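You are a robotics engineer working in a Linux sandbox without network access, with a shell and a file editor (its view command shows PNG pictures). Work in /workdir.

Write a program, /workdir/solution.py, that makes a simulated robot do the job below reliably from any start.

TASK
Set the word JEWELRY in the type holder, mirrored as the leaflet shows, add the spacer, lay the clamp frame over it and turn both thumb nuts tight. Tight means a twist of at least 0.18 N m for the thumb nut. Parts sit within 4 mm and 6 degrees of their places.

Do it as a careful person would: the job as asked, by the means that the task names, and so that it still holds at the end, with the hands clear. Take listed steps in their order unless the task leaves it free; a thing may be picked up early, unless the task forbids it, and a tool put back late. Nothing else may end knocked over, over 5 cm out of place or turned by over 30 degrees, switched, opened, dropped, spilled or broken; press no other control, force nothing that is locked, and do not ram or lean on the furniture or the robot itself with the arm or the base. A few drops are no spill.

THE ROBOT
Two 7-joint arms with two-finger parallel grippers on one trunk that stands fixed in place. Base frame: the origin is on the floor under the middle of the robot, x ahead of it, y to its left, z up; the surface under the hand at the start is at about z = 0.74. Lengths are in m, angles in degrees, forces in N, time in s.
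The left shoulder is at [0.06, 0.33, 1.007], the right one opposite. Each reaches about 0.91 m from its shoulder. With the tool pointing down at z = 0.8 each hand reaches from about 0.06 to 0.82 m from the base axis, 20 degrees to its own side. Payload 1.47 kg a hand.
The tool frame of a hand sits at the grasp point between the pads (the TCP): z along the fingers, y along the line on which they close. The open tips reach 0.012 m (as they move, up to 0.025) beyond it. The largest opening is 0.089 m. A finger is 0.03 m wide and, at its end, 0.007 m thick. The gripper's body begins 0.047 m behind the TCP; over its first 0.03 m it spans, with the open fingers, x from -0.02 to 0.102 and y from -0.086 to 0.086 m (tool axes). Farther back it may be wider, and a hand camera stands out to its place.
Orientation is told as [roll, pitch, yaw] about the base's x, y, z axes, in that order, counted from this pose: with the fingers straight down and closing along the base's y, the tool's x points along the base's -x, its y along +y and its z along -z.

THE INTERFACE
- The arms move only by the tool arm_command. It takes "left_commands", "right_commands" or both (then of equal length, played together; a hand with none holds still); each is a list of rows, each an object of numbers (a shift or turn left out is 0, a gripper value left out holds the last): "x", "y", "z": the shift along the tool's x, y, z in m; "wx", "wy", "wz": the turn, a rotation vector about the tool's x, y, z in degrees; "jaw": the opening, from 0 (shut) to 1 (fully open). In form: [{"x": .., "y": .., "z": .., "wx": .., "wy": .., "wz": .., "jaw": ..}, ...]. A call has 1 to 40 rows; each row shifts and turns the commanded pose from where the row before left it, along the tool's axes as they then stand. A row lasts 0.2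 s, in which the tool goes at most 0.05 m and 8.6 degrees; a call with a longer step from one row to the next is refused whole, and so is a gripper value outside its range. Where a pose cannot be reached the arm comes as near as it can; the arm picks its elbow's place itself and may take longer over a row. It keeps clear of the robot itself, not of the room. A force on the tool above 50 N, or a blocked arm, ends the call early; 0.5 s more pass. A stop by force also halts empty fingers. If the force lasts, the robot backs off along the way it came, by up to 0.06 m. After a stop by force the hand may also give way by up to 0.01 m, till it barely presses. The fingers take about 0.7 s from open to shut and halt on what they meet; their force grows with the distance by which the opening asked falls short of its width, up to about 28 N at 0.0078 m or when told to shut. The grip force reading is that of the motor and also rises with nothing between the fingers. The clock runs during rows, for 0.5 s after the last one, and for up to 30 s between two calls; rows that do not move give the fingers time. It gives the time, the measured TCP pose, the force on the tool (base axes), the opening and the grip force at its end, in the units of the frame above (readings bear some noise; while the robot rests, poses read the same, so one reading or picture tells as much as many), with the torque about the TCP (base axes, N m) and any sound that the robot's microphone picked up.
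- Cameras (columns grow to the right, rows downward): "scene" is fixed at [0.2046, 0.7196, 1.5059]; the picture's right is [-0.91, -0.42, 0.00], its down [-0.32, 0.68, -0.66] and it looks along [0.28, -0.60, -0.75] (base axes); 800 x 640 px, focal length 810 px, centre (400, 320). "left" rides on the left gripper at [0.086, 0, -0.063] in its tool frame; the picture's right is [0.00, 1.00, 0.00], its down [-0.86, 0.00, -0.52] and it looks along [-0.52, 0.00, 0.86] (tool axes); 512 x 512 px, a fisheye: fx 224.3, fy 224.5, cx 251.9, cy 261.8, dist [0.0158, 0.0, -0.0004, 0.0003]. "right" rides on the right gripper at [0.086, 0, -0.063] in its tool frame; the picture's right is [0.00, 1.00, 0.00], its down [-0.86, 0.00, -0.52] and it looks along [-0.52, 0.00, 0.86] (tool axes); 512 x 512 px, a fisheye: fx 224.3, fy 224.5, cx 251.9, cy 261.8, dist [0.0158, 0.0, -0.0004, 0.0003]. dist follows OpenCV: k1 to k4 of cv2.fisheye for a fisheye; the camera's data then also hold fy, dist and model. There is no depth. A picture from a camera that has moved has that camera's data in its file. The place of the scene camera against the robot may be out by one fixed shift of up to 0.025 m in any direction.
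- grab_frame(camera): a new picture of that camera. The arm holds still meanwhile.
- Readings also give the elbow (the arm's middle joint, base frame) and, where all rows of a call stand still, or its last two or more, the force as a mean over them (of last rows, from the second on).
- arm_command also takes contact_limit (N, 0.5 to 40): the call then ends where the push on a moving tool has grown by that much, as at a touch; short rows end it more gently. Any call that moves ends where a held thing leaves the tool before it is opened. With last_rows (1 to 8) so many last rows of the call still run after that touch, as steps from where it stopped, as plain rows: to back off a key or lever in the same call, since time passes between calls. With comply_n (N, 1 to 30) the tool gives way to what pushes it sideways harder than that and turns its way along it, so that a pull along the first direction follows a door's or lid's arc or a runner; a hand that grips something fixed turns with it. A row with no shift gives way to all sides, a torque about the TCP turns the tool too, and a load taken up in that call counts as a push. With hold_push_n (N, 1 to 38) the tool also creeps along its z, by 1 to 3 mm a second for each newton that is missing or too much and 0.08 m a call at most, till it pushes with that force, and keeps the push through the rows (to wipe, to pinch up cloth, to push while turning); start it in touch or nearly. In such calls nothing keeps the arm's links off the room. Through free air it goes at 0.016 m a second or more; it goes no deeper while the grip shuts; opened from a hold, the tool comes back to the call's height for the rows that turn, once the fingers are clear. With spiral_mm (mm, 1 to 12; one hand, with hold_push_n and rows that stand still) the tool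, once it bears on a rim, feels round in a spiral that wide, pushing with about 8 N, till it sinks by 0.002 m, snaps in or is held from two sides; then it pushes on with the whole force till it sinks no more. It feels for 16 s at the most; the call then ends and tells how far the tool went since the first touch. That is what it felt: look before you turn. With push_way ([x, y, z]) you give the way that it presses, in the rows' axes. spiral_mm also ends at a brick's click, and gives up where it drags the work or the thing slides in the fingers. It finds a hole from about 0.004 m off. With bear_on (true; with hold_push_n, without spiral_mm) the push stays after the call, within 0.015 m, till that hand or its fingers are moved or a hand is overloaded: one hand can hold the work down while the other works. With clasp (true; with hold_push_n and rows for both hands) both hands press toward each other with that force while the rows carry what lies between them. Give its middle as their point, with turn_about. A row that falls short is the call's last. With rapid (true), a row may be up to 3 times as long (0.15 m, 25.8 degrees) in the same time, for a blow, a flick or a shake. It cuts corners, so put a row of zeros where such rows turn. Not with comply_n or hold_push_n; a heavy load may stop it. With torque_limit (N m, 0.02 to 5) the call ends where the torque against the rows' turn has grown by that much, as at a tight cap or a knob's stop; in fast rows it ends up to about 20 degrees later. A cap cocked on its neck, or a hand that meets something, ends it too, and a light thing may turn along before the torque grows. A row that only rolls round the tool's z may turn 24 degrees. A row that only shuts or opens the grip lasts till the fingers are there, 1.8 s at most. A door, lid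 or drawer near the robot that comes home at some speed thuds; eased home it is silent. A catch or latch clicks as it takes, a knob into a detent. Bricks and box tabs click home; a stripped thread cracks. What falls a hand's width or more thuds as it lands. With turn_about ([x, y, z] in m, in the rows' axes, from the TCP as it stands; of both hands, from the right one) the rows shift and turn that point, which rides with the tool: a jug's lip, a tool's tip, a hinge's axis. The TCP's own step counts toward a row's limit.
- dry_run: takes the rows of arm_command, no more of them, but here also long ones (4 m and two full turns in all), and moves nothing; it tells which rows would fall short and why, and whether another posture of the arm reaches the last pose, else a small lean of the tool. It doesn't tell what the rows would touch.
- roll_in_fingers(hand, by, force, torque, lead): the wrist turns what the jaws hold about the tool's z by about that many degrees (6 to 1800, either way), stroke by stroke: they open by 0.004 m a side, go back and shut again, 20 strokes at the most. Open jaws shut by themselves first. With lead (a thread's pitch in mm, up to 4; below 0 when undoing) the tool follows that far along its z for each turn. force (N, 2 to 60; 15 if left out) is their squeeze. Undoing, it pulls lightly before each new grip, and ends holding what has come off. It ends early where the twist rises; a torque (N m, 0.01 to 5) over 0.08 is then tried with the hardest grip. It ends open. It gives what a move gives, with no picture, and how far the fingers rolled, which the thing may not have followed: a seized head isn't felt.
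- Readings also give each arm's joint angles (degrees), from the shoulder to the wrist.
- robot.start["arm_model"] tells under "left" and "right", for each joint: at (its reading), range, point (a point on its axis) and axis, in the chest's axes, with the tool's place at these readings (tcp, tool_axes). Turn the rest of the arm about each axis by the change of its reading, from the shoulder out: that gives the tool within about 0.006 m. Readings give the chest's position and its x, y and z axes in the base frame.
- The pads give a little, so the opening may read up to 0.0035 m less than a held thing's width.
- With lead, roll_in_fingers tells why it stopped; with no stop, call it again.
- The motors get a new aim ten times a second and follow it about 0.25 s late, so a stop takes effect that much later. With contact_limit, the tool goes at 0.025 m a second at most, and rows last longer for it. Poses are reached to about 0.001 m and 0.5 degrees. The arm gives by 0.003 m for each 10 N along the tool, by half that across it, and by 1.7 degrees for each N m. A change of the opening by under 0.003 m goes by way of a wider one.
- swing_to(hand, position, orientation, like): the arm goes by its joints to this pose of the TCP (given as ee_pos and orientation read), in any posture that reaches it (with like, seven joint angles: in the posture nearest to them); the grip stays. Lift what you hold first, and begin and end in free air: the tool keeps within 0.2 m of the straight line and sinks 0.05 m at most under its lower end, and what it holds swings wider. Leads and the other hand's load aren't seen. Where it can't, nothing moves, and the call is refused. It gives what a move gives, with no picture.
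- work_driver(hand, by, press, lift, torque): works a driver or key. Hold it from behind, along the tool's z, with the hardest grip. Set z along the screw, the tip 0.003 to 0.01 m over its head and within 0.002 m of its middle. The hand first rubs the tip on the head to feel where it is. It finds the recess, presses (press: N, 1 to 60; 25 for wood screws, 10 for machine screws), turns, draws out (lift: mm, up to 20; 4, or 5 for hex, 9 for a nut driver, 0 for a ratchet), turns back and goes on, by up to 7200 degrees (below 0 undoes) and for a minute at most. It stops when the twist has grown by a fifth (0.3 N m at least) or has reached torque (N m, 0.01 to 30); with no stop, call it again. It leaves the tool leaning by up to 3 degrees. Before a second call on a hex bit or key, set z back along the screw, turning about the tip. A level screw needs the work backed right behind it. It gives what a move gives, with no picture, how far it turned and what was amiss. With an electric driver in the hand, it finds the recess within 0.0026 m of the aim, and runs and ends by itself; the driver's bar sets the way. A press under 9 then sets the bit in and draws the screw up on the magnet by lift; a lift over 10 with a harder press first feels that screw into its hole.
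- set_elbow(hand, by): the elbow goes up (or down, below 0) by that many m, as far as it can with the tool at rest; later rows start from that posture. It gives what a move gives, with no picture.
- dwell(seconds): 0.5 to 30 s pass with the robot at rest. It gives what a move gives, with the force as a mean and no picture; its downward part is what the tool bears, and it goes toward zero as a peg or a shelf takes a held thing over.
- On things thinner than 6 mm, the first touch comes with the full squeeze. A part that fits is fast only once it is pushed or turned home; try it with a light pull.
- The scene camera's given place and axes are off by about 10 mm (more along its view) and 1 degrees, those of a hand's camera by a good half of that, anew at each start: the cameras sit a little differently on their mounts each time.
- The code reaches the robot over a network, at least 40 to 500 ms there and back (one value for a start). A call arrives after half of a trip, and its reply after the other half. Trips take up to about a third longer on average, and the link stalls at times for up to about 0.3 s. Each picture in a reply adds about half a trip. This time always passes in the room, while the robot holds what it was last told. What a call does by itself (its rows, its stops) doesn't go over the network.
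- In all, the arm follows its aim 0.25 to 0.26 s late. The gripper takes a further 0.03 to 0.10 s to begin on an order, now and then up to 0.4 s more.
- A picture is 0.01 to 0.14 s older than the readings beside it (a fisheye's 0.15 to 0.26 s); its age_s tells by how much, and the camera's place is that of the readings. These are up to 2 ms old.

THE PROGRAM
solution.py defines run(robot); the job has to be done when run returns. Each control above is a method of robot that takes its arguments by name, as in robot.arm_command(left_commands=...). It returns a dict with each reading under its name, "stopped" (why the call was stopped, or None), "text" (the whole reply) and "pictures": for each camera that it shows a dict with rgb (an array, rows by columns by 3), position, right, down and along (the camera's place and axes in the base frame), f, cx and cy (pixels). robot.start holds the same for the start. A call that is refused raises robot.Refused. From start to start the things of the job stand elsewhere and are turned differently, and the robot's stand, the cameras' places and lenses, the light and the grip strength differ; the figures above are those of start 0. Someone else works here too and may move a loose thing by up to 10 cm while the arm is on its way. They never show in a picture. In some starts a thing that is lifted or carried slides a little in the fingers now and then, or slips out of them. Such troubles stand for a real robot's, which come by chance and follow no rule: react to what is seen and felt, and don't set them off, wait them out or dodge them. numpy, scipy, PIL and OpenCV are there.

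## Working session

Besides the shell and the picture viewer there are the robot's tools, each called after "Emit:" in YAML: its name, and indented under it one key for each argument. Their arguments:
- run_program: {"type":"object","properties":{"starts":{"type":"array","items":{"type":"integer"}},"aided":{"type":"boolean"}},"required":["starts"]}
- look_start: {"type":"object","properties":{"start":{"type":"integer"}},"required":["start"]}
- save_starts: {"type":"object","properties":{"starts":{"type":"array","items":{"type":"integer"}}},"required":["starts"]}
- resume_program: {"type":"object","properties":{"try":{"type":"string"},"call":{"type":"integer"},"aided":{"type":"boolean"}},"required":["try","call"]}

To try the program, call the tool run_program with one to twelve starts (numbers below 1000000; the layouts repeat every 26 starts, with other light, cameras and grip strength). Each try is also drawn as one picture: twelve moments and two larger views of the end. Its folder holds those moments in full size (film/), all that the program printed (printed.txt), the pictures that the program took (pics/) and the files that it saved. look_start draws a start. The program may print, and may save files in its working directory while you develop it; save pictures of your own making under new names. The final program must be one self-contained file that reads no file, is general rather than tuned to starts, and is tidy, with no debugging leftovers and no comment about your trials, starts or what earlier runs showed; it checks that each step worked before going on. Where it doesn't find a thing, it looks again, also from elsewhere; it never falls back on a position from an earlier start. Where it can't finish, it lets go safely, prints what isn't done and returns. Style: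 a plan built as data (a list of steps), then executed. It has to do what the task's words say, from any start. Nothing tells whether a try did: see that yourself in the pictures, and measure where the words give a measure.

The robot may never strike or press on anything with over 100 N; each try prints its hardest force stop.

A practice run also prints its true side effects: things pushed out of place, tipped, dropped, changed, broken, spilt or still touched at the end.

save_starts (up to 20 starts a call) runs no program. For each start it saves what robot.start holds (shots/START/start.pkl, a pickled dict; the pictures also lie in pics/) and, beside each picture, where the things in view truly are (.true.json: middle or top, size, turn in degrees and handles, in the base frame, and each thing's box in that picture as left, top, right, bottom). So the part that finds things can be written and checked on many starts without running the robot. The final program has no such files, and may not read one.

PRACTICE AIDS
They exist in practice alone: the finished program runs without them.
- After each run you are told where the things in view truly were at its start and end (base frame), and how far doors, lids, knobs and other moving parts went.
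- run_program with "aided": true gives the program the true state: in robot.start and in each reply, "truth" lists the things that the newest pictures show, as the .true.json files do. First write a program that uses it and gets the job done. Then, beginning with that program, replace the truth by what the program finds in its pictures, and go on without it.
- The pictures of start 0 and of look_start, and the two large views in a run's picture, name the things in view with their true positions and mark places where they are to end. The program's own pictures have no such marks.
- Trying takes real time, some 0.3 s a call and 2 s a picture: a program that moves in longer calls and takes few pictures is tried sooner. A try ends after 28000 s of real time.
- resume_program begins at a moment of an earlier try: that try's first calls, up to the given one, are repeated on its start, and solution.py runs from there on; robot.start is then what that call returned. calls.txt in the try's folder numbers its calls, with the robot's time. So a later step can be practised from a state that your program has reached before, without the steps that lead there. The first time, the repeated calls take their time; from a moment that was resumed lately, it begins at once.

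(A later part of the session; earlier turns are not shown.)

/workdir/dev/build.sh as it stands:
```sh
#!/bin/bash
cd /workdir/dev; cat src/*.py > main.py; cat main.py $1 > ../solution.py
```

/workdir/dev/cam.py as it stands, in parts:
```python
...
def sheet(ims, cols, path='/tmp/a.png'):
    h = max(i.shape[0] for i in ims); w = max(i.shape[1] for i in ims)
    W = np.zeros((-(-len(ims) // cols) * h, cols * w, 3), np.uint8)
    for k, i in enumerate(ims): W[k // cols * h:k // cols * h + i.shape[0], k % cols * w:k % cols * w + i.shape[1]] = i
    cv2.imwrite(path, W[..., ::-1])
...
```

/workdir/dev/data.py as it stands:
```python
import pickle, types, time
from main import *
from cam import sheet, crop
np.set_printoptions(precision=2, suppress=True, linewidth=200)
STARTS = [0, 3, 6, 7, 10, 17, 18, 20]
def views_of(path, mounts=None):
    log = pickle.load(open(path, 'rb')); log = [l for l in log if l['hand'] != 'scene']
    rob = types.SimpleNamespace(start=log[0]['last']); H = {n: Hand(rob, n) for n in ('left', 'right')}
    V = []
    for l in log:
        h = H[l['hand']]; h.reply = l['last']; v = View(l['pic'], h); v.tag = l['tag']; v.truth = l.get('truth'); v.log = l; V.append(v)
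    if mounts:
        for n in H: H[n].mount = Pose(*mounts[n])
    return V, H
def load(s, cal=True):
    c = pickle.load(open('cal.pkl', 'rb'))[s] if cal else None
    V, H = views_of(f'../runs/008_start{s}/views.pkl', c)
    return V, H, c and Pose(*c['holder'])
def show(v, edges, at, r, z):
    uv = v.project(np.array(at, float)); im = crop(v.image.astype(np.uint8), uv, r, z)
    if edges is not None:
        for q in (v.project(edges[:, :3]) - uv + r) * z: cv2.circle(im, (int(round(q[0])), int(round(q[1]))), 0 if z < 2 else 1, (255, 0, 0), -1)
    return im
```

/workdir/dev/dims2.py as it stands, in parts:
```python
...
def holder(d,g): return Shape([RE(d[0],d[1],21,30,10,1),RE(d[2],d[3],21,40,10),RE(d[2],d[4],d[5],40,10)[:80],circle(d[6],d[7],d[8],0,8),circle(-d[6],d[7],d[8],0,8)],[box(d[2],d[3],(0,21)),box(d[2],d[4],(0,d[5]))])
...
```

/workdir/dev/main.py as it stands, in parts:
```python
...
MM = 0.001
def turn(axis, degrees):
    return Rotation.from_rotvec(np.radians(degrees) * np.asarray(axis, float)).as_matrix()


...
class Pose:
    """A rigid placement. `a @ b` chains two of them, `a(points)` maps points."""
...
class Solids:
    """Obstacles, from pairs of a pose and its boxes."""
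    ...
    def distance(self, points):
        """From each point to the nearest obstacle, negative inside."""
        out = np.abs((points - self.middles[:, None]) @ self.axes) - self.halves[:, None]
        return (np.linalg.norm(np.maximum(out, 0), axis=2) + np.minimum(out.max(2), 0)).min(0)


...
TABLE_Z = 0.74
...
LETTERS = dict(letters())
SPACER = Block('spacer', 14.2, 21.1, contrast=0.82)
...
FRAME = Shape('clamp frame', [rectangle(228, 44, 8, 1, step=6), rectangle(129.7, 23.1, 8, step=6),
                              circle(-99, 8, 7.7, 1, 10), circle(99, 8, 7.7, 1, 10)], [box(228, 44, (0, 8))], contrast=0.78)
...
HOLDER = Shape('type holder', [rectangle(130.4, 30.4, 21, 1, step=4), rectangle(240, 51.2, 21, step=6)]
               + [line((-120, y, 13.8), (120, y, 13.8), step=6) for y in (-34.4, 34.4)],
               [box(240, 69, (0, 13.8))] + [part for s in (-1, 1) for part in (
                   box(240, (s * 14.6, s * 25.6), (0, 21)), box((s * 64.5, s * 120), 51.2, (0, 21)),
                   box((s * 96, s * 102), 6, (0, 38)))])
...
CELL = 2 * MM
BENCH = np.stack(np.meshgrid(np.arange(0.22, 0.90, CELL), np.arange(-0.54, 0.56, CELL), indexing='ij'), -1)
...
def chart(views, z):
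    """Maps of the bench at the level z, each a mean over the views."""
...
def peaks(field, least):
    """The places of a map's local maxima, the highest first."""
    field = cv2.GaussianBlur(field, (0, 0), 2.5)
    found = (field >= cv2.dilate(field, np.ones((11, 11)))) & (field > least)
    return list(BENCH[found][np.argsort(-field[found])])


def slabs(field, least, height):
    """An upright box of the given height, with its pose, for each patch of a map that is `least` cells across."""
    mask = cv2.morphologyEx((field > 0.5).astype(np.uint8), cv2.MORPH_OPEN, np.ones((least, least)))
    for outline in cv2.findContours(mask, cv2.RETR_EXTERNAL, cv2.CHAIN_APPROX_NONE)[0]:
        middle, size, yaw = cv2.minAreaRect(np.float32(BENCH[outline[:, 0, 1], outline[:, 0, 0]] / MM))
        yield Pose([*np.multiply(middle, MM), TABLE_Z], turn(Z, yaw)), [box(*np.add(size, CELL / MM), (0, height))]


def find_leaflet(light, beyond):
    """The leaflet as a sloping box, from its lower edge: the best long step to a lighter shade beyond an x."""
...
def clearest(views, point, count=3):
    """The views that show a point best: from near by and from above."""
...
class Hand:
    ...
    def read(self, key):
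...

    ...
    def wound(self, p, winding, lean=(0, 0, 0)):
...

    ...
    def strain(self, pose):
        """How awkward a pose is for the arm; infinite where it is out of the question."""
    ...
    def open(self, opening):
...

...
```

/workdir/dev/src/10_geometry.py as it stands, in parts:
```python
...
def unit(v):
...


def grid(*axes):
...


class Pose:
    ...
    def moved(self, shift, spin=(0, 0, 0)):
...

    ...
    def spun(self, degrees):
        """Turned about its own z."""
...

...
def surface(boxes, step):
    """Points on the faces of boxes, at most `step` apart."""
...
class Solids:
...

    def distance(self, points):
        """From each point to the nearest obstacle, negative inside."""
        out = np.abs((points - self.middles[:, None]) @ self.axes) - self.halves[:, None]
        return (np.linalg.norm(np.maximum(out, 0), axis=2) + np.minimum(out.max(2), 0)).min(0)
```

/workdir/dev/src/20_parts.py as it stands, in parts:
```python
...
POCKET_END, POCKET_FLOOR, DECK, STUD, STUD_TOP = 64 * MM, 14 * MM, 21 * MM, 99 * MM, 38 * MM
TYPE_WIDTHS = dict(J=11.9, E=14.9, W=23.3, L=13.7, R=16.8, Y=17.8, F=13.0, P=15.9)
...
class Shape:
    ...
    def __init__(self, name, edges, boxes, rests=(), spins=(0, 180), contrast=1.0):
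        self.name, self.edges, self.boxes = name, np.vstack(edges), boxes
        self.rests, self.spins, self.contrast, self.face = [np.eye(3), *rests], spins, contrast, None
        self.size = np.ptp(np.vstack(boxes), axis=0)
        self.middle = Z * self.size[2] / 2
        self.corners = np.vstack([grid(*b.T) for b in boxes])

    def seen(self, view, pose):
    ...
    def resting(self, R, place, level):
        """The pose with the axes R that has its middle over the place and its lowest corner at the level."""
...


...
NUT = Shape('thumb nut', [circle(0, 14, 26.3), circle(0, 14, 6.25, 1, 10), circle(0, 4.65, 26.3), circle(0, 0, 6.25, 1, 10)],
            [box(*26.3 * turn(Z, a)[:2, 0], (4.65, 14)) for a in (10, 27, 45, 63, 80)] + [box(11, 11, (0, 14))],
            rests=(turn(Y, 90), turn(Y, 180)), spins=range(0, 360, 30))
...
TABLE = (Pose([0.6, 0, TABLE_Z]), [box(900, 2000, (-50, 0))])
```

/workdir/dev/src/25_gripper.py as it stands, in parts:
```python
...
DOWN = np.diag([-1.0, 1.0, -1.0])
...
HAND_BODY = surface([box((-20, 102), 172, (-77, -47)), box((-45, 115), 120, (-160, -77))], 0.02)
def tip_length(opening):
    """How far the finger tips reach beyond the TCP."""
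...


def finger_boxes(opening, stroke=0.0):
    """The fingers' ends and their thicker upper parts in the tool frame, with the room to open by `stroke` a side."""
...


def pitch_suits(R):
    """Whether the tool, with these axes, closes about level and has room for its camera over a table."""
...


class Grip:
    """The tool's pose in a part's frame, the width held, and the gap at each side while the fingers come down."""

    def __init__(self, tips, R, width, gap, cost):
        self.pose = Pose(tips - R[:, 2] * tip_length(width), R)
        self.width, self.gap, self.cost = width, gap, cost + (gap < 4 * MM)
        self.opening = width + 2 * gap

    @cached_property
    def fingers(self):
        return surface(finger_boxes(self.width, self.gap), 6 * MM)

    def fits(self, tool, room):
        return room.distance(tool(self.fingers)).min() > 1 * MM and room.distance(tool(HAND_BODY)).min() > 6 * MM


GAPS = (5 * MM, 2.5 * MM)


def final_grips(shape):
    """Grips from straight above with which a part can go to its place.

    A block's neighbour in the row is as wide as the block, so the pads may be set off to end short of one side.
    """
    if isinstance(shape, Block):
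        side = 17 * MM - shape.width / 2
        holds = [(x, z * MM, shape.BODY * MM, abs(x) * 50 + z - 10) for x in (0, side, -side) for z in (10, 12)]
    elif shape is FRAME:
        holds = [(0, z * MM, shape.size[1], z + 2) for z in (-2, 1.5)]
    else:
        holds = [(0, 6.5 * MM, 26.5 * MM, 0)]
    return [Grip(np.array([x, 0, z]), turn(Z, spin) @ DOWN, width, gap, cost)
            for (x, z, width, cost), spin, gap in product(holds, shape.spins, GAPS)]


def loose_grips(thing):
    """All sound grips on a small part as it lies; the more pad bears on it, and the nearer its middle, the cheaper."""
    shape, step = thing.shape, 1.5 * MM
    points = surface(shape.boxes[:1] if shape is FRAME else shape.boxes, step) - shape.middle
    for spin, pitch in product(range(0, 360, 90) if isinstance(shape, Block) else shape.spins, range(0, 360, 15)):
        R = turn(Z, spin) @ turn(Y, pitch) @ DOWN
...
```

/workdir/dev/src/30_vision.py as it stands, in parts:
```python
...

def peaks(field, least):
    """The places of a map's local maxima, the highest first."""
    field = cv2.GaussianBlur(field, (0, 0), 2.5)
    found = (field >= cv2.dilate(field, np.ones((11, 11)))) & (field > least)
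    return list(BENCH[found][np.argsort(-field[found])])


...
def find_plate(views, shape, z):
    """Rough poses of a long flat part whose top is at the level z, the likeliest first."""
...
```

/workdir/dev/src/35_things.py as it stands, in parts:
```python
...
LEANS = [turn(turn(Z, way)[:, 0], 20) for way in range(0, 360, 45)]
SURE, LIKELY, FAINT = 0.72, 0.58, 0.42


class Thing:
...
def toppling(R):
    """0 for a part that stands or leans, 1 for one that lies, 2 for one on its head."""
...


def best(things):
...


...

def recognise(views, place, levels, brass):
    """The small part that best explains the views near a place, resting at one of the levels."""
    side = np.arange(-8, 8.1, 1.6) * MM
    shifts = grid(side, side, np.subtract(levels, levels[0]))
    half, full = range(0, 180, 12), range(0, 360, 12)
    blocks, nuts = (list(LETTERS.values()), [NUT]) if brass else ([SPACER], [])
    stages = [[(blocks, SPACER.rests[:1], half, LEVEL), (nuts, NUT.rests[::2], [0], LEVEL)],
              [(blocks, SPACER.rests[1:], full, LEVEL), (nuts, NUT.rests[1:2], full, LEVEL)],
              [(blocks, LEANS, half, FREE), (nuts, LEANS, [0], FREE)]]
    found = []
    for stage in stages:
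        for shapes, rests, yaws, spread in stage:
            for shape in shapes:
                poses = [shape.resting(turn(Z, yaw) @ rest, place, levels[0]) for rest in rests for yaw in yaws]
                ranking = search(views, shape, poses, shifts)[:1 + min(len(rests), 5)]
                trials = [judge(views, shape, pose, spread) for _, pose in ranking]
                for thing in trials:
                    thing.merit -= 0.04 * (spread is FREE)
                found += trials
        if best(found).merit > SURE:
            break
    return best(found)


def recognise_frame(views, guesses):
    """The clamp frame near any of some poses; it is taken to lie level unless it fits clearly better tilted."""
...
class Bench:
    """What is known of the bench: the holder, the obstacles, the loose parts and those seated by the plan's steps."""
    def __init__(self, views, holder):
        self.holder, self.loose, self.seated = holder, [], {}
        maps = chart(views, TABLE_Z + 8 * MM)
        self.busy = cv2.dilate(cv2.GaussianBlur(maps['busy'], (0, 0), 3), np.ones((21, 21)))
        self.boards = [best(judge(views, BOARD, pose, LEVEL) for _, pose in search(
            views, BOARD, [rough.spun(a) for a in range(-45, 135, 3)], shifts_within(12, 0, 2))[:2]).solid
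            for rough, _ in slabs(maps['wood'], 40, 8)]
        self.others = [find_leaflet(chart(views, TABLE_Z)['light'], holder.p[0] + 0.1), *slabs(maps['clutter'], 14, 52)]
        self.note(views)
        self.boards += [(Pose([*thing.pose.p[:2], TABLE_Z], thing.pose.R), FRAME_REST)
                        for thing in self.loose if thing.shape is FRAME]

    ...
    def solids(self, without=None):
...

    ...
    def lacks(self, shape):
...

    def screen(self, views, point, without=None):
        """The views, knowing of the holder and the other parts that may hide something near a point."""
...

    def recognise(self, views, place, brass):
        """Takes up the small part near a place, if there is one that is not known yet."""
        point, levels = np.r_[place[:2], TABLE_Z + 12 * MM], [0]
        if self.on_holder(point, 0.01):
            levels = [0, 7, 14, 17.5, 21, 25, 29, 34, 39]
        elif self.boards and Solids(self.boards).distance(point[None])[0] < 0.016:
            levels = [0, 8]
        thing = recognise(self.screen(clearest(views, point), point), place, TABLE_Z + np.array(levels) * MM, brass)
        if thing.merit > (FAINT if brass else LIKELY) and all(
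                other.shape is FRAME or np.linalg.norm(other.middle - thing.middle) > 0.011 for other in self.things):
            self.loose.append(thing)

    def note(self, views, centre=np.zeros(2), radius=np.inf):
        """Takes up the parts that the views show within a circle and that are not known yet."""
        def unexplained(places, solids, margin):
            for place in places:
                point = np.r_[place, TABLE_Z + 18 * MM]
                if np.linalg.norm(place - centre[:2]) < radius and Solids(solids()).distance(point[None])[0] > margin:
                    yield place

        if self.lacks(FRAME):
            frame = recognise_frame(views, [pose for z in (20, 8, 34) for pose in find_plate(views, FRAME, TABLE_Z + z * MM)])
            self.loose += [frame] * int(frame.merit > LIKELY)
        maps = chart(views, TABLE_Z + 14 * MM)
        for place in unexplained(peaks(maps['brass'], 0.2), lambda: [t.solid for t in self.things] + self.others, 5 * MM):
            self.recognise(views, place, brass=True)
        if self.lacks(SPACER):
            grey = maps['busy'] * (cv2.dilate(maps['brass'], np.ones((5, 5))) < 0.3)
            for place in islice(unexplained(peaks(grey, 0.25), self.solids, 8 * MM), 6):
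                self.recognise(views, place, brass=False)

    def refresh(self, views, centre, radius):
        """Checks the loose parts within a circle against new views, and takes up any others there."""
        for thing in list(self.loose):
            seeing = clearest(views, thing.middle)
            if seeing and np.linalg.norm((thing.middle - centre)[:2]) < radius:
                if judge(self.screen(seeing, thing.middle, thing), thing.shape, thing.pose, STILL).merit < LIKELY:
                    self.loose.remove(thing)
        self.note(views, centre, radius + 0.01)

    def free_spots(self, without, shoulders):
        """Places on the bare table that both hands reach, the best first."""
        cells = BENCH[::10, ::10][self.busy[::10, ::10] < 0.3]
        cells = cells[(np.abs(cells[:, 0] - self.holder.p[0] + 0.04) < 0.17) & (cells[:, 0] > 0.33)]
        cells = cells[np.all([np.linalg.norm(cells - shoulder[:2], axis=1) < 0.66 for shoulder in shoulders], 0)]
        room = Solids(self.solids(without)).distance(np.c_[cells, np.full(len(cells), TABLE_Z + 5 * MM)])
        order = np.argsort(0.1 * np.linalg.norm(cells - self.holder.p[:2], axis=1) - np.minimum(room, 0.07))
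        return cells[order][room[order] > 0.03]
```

```bash
cd /workdir/dev; cat > b4.py <<'E'
from data import *
ims=[]
for s in STARTS:
    V,H,hol=load(s); S=[v for v in V if v.tag in('survey','calib')]
    sp=np.array([t for v in S for t in v.truth if t['name']=='spacer'][0]['centre'])
    vs=clearest(S,sp)+[v for v in V if isinstance(v.tag,tuple) and v.tag[0]=='spacer']
    vs=(vs+vs)[:5]
    ims+=[show(v,None,sp,40,2) for v in vs]
sheet(ims,10)
E
python3 b4.py
```

```text
(no output)
```

View /tmp/a.png

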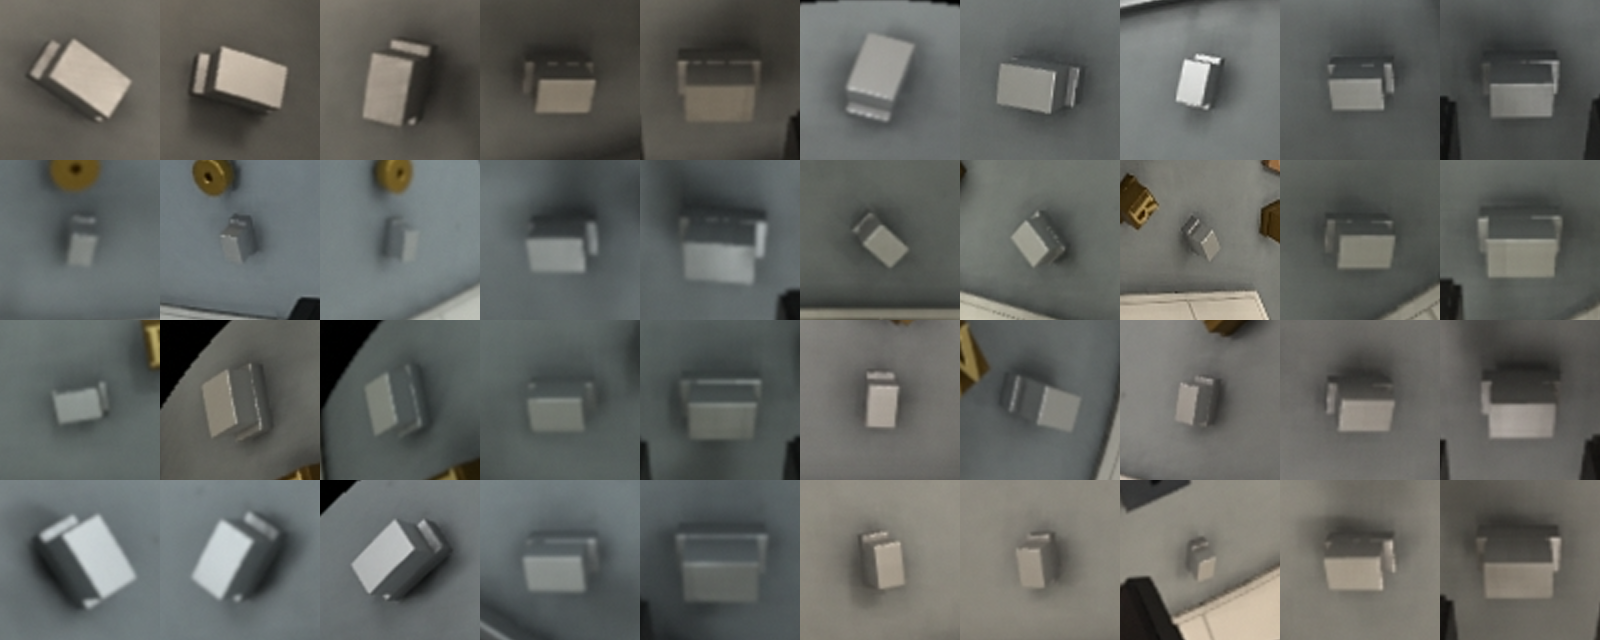

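```bash
cd /workdir/dev; cat > b3.py <<'E'
from data import *
def blobs(field, size):
    field = cv2.GaussianBlur(field, (0, 0), size)
    xx, yy, xy = (cv2.Sobel(field, -1, *order, scale=size ** 2 / 4) for order in ((2, 0), (0, 2), (1, 1)))
    return -(xx + yy) / 2 - np.hypot((xx - yy) / 2, xy)
for s in STARTS:
    V,H,hol=load(s); S=[v for v in V if v.tag in('survey','calib')]
    m=chart(S,TABLE_Z+0.018)
    T=[t for v in S for t in v.truth]
    sp=[t for t in T if t['name']=='spacer'][0]['centre']; fr=[t for t in T if t['name']=='clamp frame'][0]
    G=lambda a,s:cv2.GaussianBlur(a,(0,0),s)
    sol=Solids([(hol,HOLDER.boxes),find_leaflet(chart(S,TABLE_Z)['light'],hol.p[0]+0.1),(Pose(fr['centre'],turn(Z,fr['yaw'])),FRAME.boxes),*slabs(m['clutter'],14,52)]+[(Pose([*t['centre'][:2],TABLE_Z],turn(Z,t['yaw'])),LETTERS['R'].boxes) for t in T if t['name'][:2] in('le','th')])
    for name,f in (('light',blobs(m['light'],3)),('both',np.sqrt(np.maximum(blobs(m['light'],3),0)*np.maximum(blobs(m['busy'],5),0)))):
      f=f*(m['wood']<0.3)
      P=[p for p in peaks(f,0.004) if sol.distance(np.r_[p,TABLE_Z+0.018][None])[0]>0.008 and p[0]>hol.p[0]-0.3]
      fb=G(f,2.5)
      out=[]
      for p in P[:6]:
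        out.append(('*%d '%(np.linalg.norm(p-sp[:2])*1e3) if np.linalg.norm(p-sp[:2])<0.012 else '%s'%p.round(2))+'%.3f'%(fb[tuple(np.round((p-BENCH[0,0])/CELL).astype(int))]))
      print(s,name,len(P),out)
E
python3 b3.py
```

```text
0 light 77 ['[ 0.52 -0.5 ]0.104', '[ 0.6  -0.49]0.085', '*2 0.043', '[ 0.65 -0.49]0.039', '[0.25 0.08]0.032', '[ 0.54 -0.54]0.029']
0 both 22 ['*2 0.059', '[0.3  0.36]0.017', '[ 0.28 -0.43]0.014', '[ 0.68 -0.09]0.012', '[ 0.82 -0.54]0.010', '[ 0.75 -0.45]0.010']
3 light 58 ['[ 0.62 -0.54]0.035', '[0.9 0.3]0.031', '[ 0.47 -0.54]0.028', '*1 0.026', '[ 0.78 -0.54]0.021', '[ 0.58 -0.4 ]0.016']
3 both 21 ['[0.9 0.3]0.038', '*1 0.038', '[ 0.62 -0.54]0.030', '[ 0.9  -0.28]0.022', '[0.24 0.23]0.017', '[ 0.75 -0.5 ]0.015']
6 light 61 ['[ 0.7  -0.54]0.088', '[0.84 0.17]0.020', '[ 0.9  -0.26]0.018', '[ 0.85 -0.22]0.016', '[ 0.85 -0.51]0.016', '[ 0.67 -0.4 ]0.015']
6 both 18 ['[ 0.7  -0.54]0.043', '*0 0.034', '[ 0.9  -0.26]0.022', '[ 0.84 -0.5 ]0.010', '[ 0.54 -0.25]0.010', '[ 0.57 -0.32]0.007']
7 light 61 ['*2 0.043', '[ 0.61 -0.54]0.042', '[ 0.57 -0.54]0.034', '[0.75 0.28]0.031', '[ 0.47 -0.54]0.031', '[0.25 0.04]0.026']
7 both 23 ['*0 0.040', '[ 0.62 -0.54]0.031', '[ 0.75 -0.5 ]0.022', '[ 0.29 -0.1 ]0.020', '[ 0.84 -0.54]0.019', '[ 0.25 -0.44]0.018']
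10 light 56 ['*2 0.035', '[0.77 0.16]0.032', '[ 0.48 -0.51]0.019', '[0.51 0.27]0.018', '[0.61 0.08]0.015', '[0.28 0.12]0.015']
10 both 22 ['*2 0.039', '[0.87 0.25]0.028', '[0.9  0.28]0.011', '[0.24 0.29]0.010', '[0.25 0.45]0.009', '[0.24 0.12]0.009']
17 light 69 ['[ 0.52 -0.5 ]0.095', '[ 0.6  -0.49]0.073', '*2 0.034', '[ 0.65 -0.5 ]0.032', '[0.74 0.28]0.026', '[ 0.56 -0.52]0.025']
17 both 27 ['*2 0.031', '[ 0.9  -0.27]0.029', '[0.25 0.3 ]0.022', '[ 0.87 -0.25]0.018', '[0.3  0.36]0.016', '[ 0.28 -0.43]0.014']
18 light 62 ['[ 0.66 -0.54]0.058', '*4 0.037', '[ 0.63 -0.4 ]0.032', '[ 0.82 -0.15]0.023', '[ 0.8  -0.51]0.020', '[0.3  0.36]0.020']
18 both 15 ['*2 0.052', '[ 0.66 -0.54]0.029', '[ 0.86 -0.54]0.022', '[0.3  0.36]0.021', '[ 0.29 -0.47]0.011', '[ 0.57 -0.24]0.009']
20 light 61 ['[ 0.58 -0.45]0.037', '[0.74 0.08]0.028', '[ 0.76 -0.32]0.023', '[ 0.53 -0.54]0.022', '[ 0.57 -0.53]0.021', '[ 0.47 -0.54]0.019']
20 both 20 ['*0 0.030', '[ 0.74 -0.54]0.017', '[0.29 0.34]0.014', '[ 0.9  -0.43]0.013', '[0.25 0.5 ]0.010', '[0.87 0.24]0.009']
```

```bash
cd /workdir/dev; python3 - <<'E'
s=open('src/30_vision.py').read()
s=s.replace('''def peaks(field, least):''','''def blobs(field, size):
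    """How far a map falls off to all sides of each cell, at a scale of so many cells."""
    field = cv2.GaussianBlur(field, (0, 0), size)
    xx, yy, xy = (cv2.Sobel(field, -1, *order, scale=size ** 2 / 4) for order in ((2, 0), (0, 2), (1, 1)))
    return np.maximum(-(xx + yy) / 2 - np.hypot((xx - yy) / 2, xy), 0)


def peaks(field, least):''')
open('src/30_vision.py','w').write(s)
s=open('src/35_things.py').read()
a=s.index('    def note(self'); b=s.index('    def refresh')
s=s[:a]+'''    def note(self, views, centre, radius):
        """Takes up the parts that the views show within a circle and that are not known yet."""
        def unexplained(places, margin):
            for place in places:
                point = np.r_[place, TABLE_Z + 18 * MM]
                if (np.linalg.norm(place - centre[:2]) < radius and place[0] > self.holder.p[0] - 0.31
                        and Solids([thing.solid for thing in self.things] + self.others).distance(point[None])[0] > margin):
                    yield place

        if self.lacks(FRAME):
            frame = recognise_frame(views, [pose for z in (20, 8, 34) for pose in find_plate(views, FRAME, TABLE_Z + z * MM)])
            self.loose += [frame] * int(frame.merit > LIKELY)
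        maps = chart(views, TABLE_Z + 16 * MM)
        for place in unexplained(peaks(maps['brass'], 0.2), 5 * MM):
            self.recognise(views, place, brass=True)
        if self.lacks(SPACER):
            pale = np.sqrt(blobs(maps['light'], 3) * blobs(maps['busy'], 5)) * (maps['brass'] < 0.3)
            for place in islice(unexplained(peaks(pale, 0.008), 8 * MM), 6):
                self.recognise(views, place, brass=False)

'''+s[b:]
s=s.replace("        self.note(views)\n","        self.note(views, holder.p, BENCH_RADIUS)\n")
s=s.replace("SURE, LIKELY, FAINT = 0.72, 0.58, 0.42\n","SURE, LIKELY, FAINT = 0.72, 0.58, 0.42\nBENCH_RADIUS = 0.52\n")
s=s.replace("    for stage in stages:\n","    for stage in stages[:3 if brass or len(levels) > 1 else 2]:\n")
open('src/35_things.py','w').write(s)
E
./build.sh; python3 b1.py | grep -v board
```

```text
0 c0.84 t0.81 F0.77 t0.83 Y0.83 W0.86 E0.70 R0.83 P0.83 E0.83 J0.73 L0.79 s0.76 missing set() 17s
3 c0.65 F0.81 t0.75 W0.76 Y0.74 R0.84 J0.82 t0.70 L0.86 P0.80 E0.75 E0.77 s0.85 [spacer 0.66 t89 at [ 0.89 -0.28] vs thumb nut e280] [spacer 0.85 t4 at [0.51 0.16] vs letter r e48] missing set() 23s
6 c0.81 t0.79 F0.88 P0.78 t0.83 L0.83 J0.84 E0.80 Y0.77 R0.81 W0.88 E0.72 s0.66 missing set() 20s
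7 c0.86 F0.78 t0.91 t0.87 E0.80 Y0.86 L0.85 R0.78 P0.84 J0.84 W0.82 E0.83 s0.93 missing set() 15s
10 c0.84 t0.84 F0.82 t0.80 P0.81 W0.78 R0.76 L0.82 E0.81 J0.80 E0.72 Y0.70 s0.72 missing set() 21s
17 c0.81 t0.81 F0.81 t0.83 E0.81 L0.82 P0.84 E0.70 W0.84 Y0.77 J0.74 R0.80 s0.82 missing set() 19s
18 c0.80 t0.82 F0.81 R0.74 t0.82 W0.78 Y0.76 P0.78 E0.76 E0.73 L0.79 J0.84 s0.86 missing set() 17s
20 c0.84 t0.82 t0.82 F0.81 P0.80 J0.70 Y0.76 R0.80 E0.86 W0.82 L0.85 E0.80 s0.85 missing set() 16s
```

```bash
cd /workdir/dev; python3 - <<'E'
s=open('src/35_things.py').read()
s=s.replace("place[0] > self.holder.p[0] - 0.31","abs(place[0] - self.holder.p[0]) < 0.3")
s=s.replace('''def recognise(views, place, levels, brass):
    """The small part that best explains the views near a place, resting at one of the levels."""''','''def recognise(views, place, levels, brass, room):
    """The small part that best explains the views near a place, resting at one of the levels and outside the room's solids."""''')
s=s.replace('''                found += trials
''','''                found += [thing for thing in trials if room.distance(thing.pose(shape.points)).min() > -3 * MM]
''')
s=s.replace('''        thing = recognise(self.screen(clearest(views, point), point), place, TABLE_Z + np.array(levels) * MM, brass)
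''','''        thing = recognise(self.screen(clearest(views, point), point), place, TABLE_Z + np.array(levels) * MM, brass,
                          Solids([(self.holder, HOLDER.boxes), TABLE]))
''')
open('src/35_things.py','w').write(s)
s=open('src/20_parts.py').read()
s=s.replace("        self.corners = np.vstack([grid(*b.T) for b in boxes])\n","        self.points = surface(boxes, 8 * MM)\n").replace("self.corners","self.points")
open('src/20_parts.py','w').write(s)

s=open('src/25_gripper.py').read()
a=s.index('class Grip:')
s=s[:a]+'''class Grip:
    """The tool's pose in a part's frame, the width held, and the gap at each side while the fingers come down."""

    def __init__(self, shape, tips, R, width, gap, cost):
        self.pose = Pose(tips - R[:, 2] * tip_length(width), R)
        self.width, self.gap, self.cost = width, gap, cost + (gap < 4 * MM)
        self.opening = width + 2 * gap
        self.depth = ((tips - shape.points) @ R[:, 2]).max()

    @cached_property
    def fingers(self):
        return surface(finger_boxes(self.width, self.gap), 6 * MM)

    def clear_of(self, tool):
        """The tool drawn back along itself till the fingers are off the part."""
        return tool.moved(-(self.depth + 8 * MM) * tool.R[:, 2])

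    def fits(self, tool, room):
        room = room.near(tool.p, 0.22)
        return all(room.distance(pose(self.fingers)).min() > 1 * MM and room.distance(pose(HAND_BODY)).min() > 6 * MM
                   for pose in (tool, self.clear_of(tool)))


GAPS = (5 * MM, 2.5 * MM)


def final_grips(shape):
    """Grips from straight above with which a part can go to its place, as one list for each turn of the tool.

    A block's neighbour in the row is as wide as the block, so the pads may be set off to end short of that side.
    """
    if isinstance(shape, Block):
        side = 17 * MM - shape.width / 2
        holds = [(x, z * MM, shape.BODY * MM, abs(x) * 50 + z - 10) for x in (0, side, -side) for z in (10, 12)]
    elif shape is FRAME:
        holds = [(x * MM, z * MM, shape.size[1], abs(x) / 5 + z + 2) for x in (0, -10, 10) for z in (-2, 1.5)]
    else:
        holds = [(0, 6.5 * MM, 26.5 * MM, 0)]
    return [[Grip(shape, np.array([x, 0, z]), turn(Z, spin) @ DOWN, width, gap, cost)
             for (x, z, width, cost), gap in product(holds, GAPS)] for spin in shape.spins]


def loose_grips(thing):
    """All sound grips on a small part as it lies, as one list for each attitude of the tool.

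    The more pad bears on the part, and the nearer to its middle, the cheaper the grip.
    """
    shape, step = thing.shape, 1.5 * MM
    points = surface(shape.boxes, step) - shape.middle
    for spin, pitch in product(range(0, 360, 90) if isinstance(shape, Block) else shape.spins, range(0, 360, 15)):
        R, grips = turn(Z, spin) @ turn(Y, pitch) @ DOWN, []
        if not pitch_suits(thing.pose.R @ R):
            continue
        x, y, z = (points @ R).T
        for offset, depth in grid(range(-12, 13, 4), range(-4, 11, 2)) * MM:
            inset = np.minimum(15 * MM - np.abs(x - offset), depth - z)
            half = y[inset > -1.2 * MM].max(initial=0)
            touching = (inset > 0) & (y > half - 0.3 * MM)
            area = touching.sum() * (step / MM) ** 2
            if area > (25 if shape is NUT else 70):
                lever = np.hypot(x[touching].mean(), z[touching].mean())
                cost = 150 / area + lever / (6 * MM) + abs(offset) * 50 + 0.5 * (spin % 180 > 0)
                grips += [Grip(shape, shape.middle + R @ [offset, 0, depth], R, 2 * half, gap, cost) for gap in GAPS]
        if grips:
            yield grips


'''
open('src/25_gripper.py','w').write(s)
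s=open('src/10_geometry.py').read()
s=s.replace('''    def distance(self, points):
        """From each point to the nearest obstacle, negative inside."""
        out = np.abs((points - self.middles[:, None]) @ self.axes) - self.halves[:, None]
        return (np.linalg.norm(np.maximum(out, 0), axis=2) + np.minimum(out.max(2), 0)).min(0)
''','''    def gaps(self, points):
        """From each box to each point, negative inside."""
        out = np.abs((np.atleast_2d(points) - self.middles[:, None]) @ self.axes) - self.halves[:, None]
        return np.linalg.norm(np.maximum(out, 0), axis=2) + np.minimum(out.max(2), 0)

    def clearance(self, points):
        return self.gaps(points).min(initial=np.inf)

    def near(self, point, radius):
        some, keep = copy(self), self.gaps(point)[:, 0] < radius
        some.axes, some.middles, some.halves = self.axes[keep], self.middles[keep], self.halves[keep]
        return some
''')
open('src/10_geometry.py','w').write(s)
import re,glob
for f in ('src/25_gripper.py','src/35_things.py'):
    s=open(f).read()
    s=s.replace(".distance(point[None])[0]",".clearance(point)")
    s=s.replace("room.distance(thing.pose(shape.points)).min()","room.clearance(thing.pose(shape.points))")
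    s=s.replace("room.distance(pose(self.fingers)).min()","room.clearance(pose(self.fingers))").replace("room.distance(pose(HAND_BODY)).min()","room.clearance(pose(HAND_BODY))")
    s=s.replace(".distance(np.c_[cells, np.full(len(cells), TABLE_Z + 5 * MM)])",".gaps(np.c_[cells, np.full(len(cells), TABLE_Z + 5 * MM)]).min(0)")
    open(f,'w').write(s)
E
grep -n "distance(" src/*.py
cat > src/45_moves.py <<'E'
# ---------------------------------------------------------------- choosing a hand and a grip

Move = namedtuple('Move', 'hand grip goal')
ROW_GAP = 3 * MM


def cheapest_move(thing, options, room):
    """The first of the options (cost, move) that both the arm and the room allow, or None."""
    picks = {}
    for _, move in sorted(options, key=lambda option: option[0]):
        hand, grip, goal = move
        start, end = thing.pose @ grip.pose, goal @ grip.pose
        if grip not in picks:
            picks[grip] = grip.fits(start, room)
        if picks[grip] and hand.strain(start) + hand.strain(end) < np.inf and grip.fits(end, room):
            return move
    return None


def direct_move(hands, thing, goal, room):
    """A move that takes a part to a pose at once; `hands` gives each hand's extra cost."""
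    spins = [0] if thing.shape.face is not None else thing.shape.spins
    options = []
    for hand, grips, end in product(hands, final_grips(thing.shape), [goal.spun(spin) for spin in spins]):
        cost = hands[hand] + hand.strain(thing.pose @ grips[0].pose) + hand.strain(end @ grips[0].pose)
        options += [(cost + grip.cost, Move(hand, grip, end)) for grip in grips if cost < np.inf]
    return cheapest_move(thing, options, room)


def put_downs(hand, shape, grip, spots):
    """Ways (cost, pose) to put a held part on the table: best of all upright, else lying with its top to the robot."""
    for (rank, spot), pitch, winding in product(enumerate(spots), range(-30, 61, 15), range(-150, 151, 50)):
        R = hand.wound(np.r_[spot, 0], winding).R @ turn(Y, pitch) @ grip.pose.R.T
        pose = shape.resting(R, spot, TABLE_Z)
        askew = abs((pose.tilt + 45) % 90 - 45)
        cost = hand.strain(pose @ grip.pose) + rank / 2 + askew / 10 + 8 * toppling(R)
        if askew < 16 and cost < np.inf:
            yield cost + 2 * R[:2, 2] @ unit(spot - hand.shoulder[:2]), pose


def staging_move(hands, thing, spots, room):
    """A move that puts a part on a free spot, standing if it can be, from where it is easier to take."""
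    options = []
    for grips, hand in product(final_grips(FRAME) if thing.shape is FRAME else loose_grips(thing), hands):
        cost = hands[hand] + hand.strain(thing.pose @ grips[0].pose)
        if cost < np.inf:
            ways = sorted(put_downs(hand, thing.shape, grips[0], spots), key=lambda way: way[0])
            kinds = {round(pose.tilt / 15): (extra, pose) for extra, pose in ways[::-1]}
            options += [(cost + extra + grip.cost, Move(hand, grip, pose))
                        for grip in grips for extra, pose in kinds.values()]
    return cheapest_move(thing, options, room)


E
cat > m1.py <<'E'
from data import *
import sys
def place(k,hol):
    w=[TYPE_WIDTHS[c]*MM for c in 'JEWELRY']+[SPACER.width]
    return hol@Pose([POCKET_END-sum(w[:k])-w[k]/2,0,POCKET_FLOOR])
for s in STARTS:
    V,H,hol=load(s); S=[v for v in V if v.tag in('survey','calib')]
    b=Bench(S,hol); hands={h:0 for h in H.values()}; print(s,len(b.loose),end=': ')
    for k,sh in enumerate([LETTERS[c] for c in 'JEWELRY']+[SPACER,FRAME,NUT,NUT]):
        t=best([t for t in b.loose if t.shape is sh])
        goal=place(k,hol) if k<8 else hol@Pose([0,0,0.0216+0.003]) if k==8 else hol@Pose([STUD*(2*k-19),0,0.030])
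        for it in range(4):
            room=Solids(b.solids(t)+[TABLE]); t0=time.time()
            m=direct_move(hands,t,goal,room)
            if m: break
            m=staging_move(hands,t,b.free_spots(t,[h.shoulder for h in hands])[:2],room)
            if not m: print('[NONE %.1fs]'%(time.time()-t0),end=' '); break
            pk=t.pose@m.grip.pose; pl=m.goal@m.grip.pose
            print('[stage t%d->%d %s pitch %d,%d w%.0f gap%.1f c%.1f %.1fs]'%(t.pose.tilt,m.goal.tilt,m.hand.name[0],np.degrees(np.arcsin(pk.R[2,0])),np.degrees(np.arcsin(pl.R[2,0])),m.grip.width*1e3,m.grip.gap*1e3,m.grip.cost,time.time()-t0),end=' ')
            t.pose=m.goal if m.goal.tilt>40 else sh.resting(turn(Z,m.goal.yaw),m.goal.p,TABLE_Z)
        if m: print(sh.name.replace('letter ','')[0]+':%s%.1f(%d,%d)'%(m.hand.name[0],m.grip.cost,m.hand.winding(t.pose@m.grip.pose),m.hand.winding(m.goal@m.grip.pose)),end=' ')
        b.loose.remove(t); t.pose=goal; b.seated[k]=t
    print()
E
./build.sh; python3 m1.py
```

```text
0 13: J:l0.0(-80,-58) E:r0.5(-5,-50) W:l0.3(-157,-62) E:l0.5(83,-64) L:l0.5(8,-65) R:l0.4(81,-67) Y:l0.4(-145,-68) s:l0.5(6,-70) c:r0.0(4,-47) t:l0.0(-132,-134) t:l0.0(-129,34) 
3 13: J:l0.0(-66,-54) [stage t0->0 l pitch 0,0 w14 gap5.0 c1.6 0.3s] E:r0.5(93,-54) W:l0.3(-94,-57) E:l0.5(112,-59) L:l0.5(107,-60) R:r0.4(-39,-49) Y:l0.4(-39,-63) s:r0.5(-41,-46) c:r0.0(34,-51) t:r0.0(21,-104) t:r0.0(-134,60) 
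6 13: J:l0.0(-106,-59) E:l0.5(-86,-61) W:l0.3(-110,-62) E:r0.5(6,123) [stage t90->90 l pitch -14,-14 w27 gap5.0 c3.5 0.5s] [stage t90->0 l pitch 59,-29 w21 gap5.0 c2.8 0.3s] L:l0.5(80,-65) R:l0.4(-14,-66) Y:l0.4(-49,111) [stage t0->0 r pitch 15,14 w14 gap5.0 c1.2 0.3s] s:l0.5(-19,-69) c:r0.0(-21,-56) [stage t0->0 r pitch 0,0 w26 gap5.0 c2.1 0.5s] t:l0.0(-128,-132) t:r0.0(-134,-63) 
7 13: J:r0.0(12,-55) E:r0.5(-94,-53) W:l0.3(-151,-57) [stage t89->14 l pitch -14,59 w21 gap5.0 c3.2 0.2s] E:r0.5(-94,-51) L:l0.5(-143,-61) R:l0.4(-104,-62) Y:l0.4(-55,116) [stage t0->0 l pitch 0,0 w14 gap5.0 c0.8 0.3s] s:r0.5(43,-46) c:r0.0(6,-51) t:r0.0(-68,45) t:r0.0(53,-89) 
10 13: [stage t0->0 l pitch -14,-14 w11 gap5.0 c1.6 0.3s] J:r0.0(-86,-65) E:r0.5(-77,-62) W:l0.3(114,-49) E:l0.5(52,-51) L:r0.5(-63,-57) R:l0.4(-144,-53) Y:r0.4(-54,-55) s:r0.5(10,126) c:r0.0(9,-59) t:l0.0(-126,30) t:r0.0(53,-69) 
17 13: J:l0.0(121,121) E:l0.5(-7,-60) W:l0.3(65,-62) E:l0.5(11,-64) L:r0.5(9,-46) R:l0.4(78,-67) Y:l0.4(-20,110) s:l0.5(-75,-70) c:r0.0(23,-47) t:l0.0(-117,-134) t:r0.0(62,64) 
18 13: J:l0.0(-10,-57) E:l0.5(-10,-59) W:l0.3(0,119) E:l2.5(5,117) L:l0.5(116,-63) [stage t0->0 l pitch 15,14 w16 gap5.0 c1.0 0.3s] R:r0.4(-14,-51) Y:l0.4(-146,113) s:l0.5(-102,-67) c:r0.0(12,-53) t:r0.0(65,-47) t:r0.0(52,58) 
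20 13: [stage t89->89 l pitch 0,0 w21 gap5.0 c2.2 0.2s] [stage t89->0 l pitch 59,-29 w21 gap5.0 c3.6 0.4s] J:l0.0(80,-50) E:l0.5(63,-52) W:l0.3(-134,-53) E:l0.5(-16,-55) L:r0.5(32,-53) R:r0.4(118,-52) Y:l0.4(64,-59) s:r0.5(-74,-50) c:r0.0(5,-55) t:r0.0(-62,42) t:r0.0(54,-94) 
```

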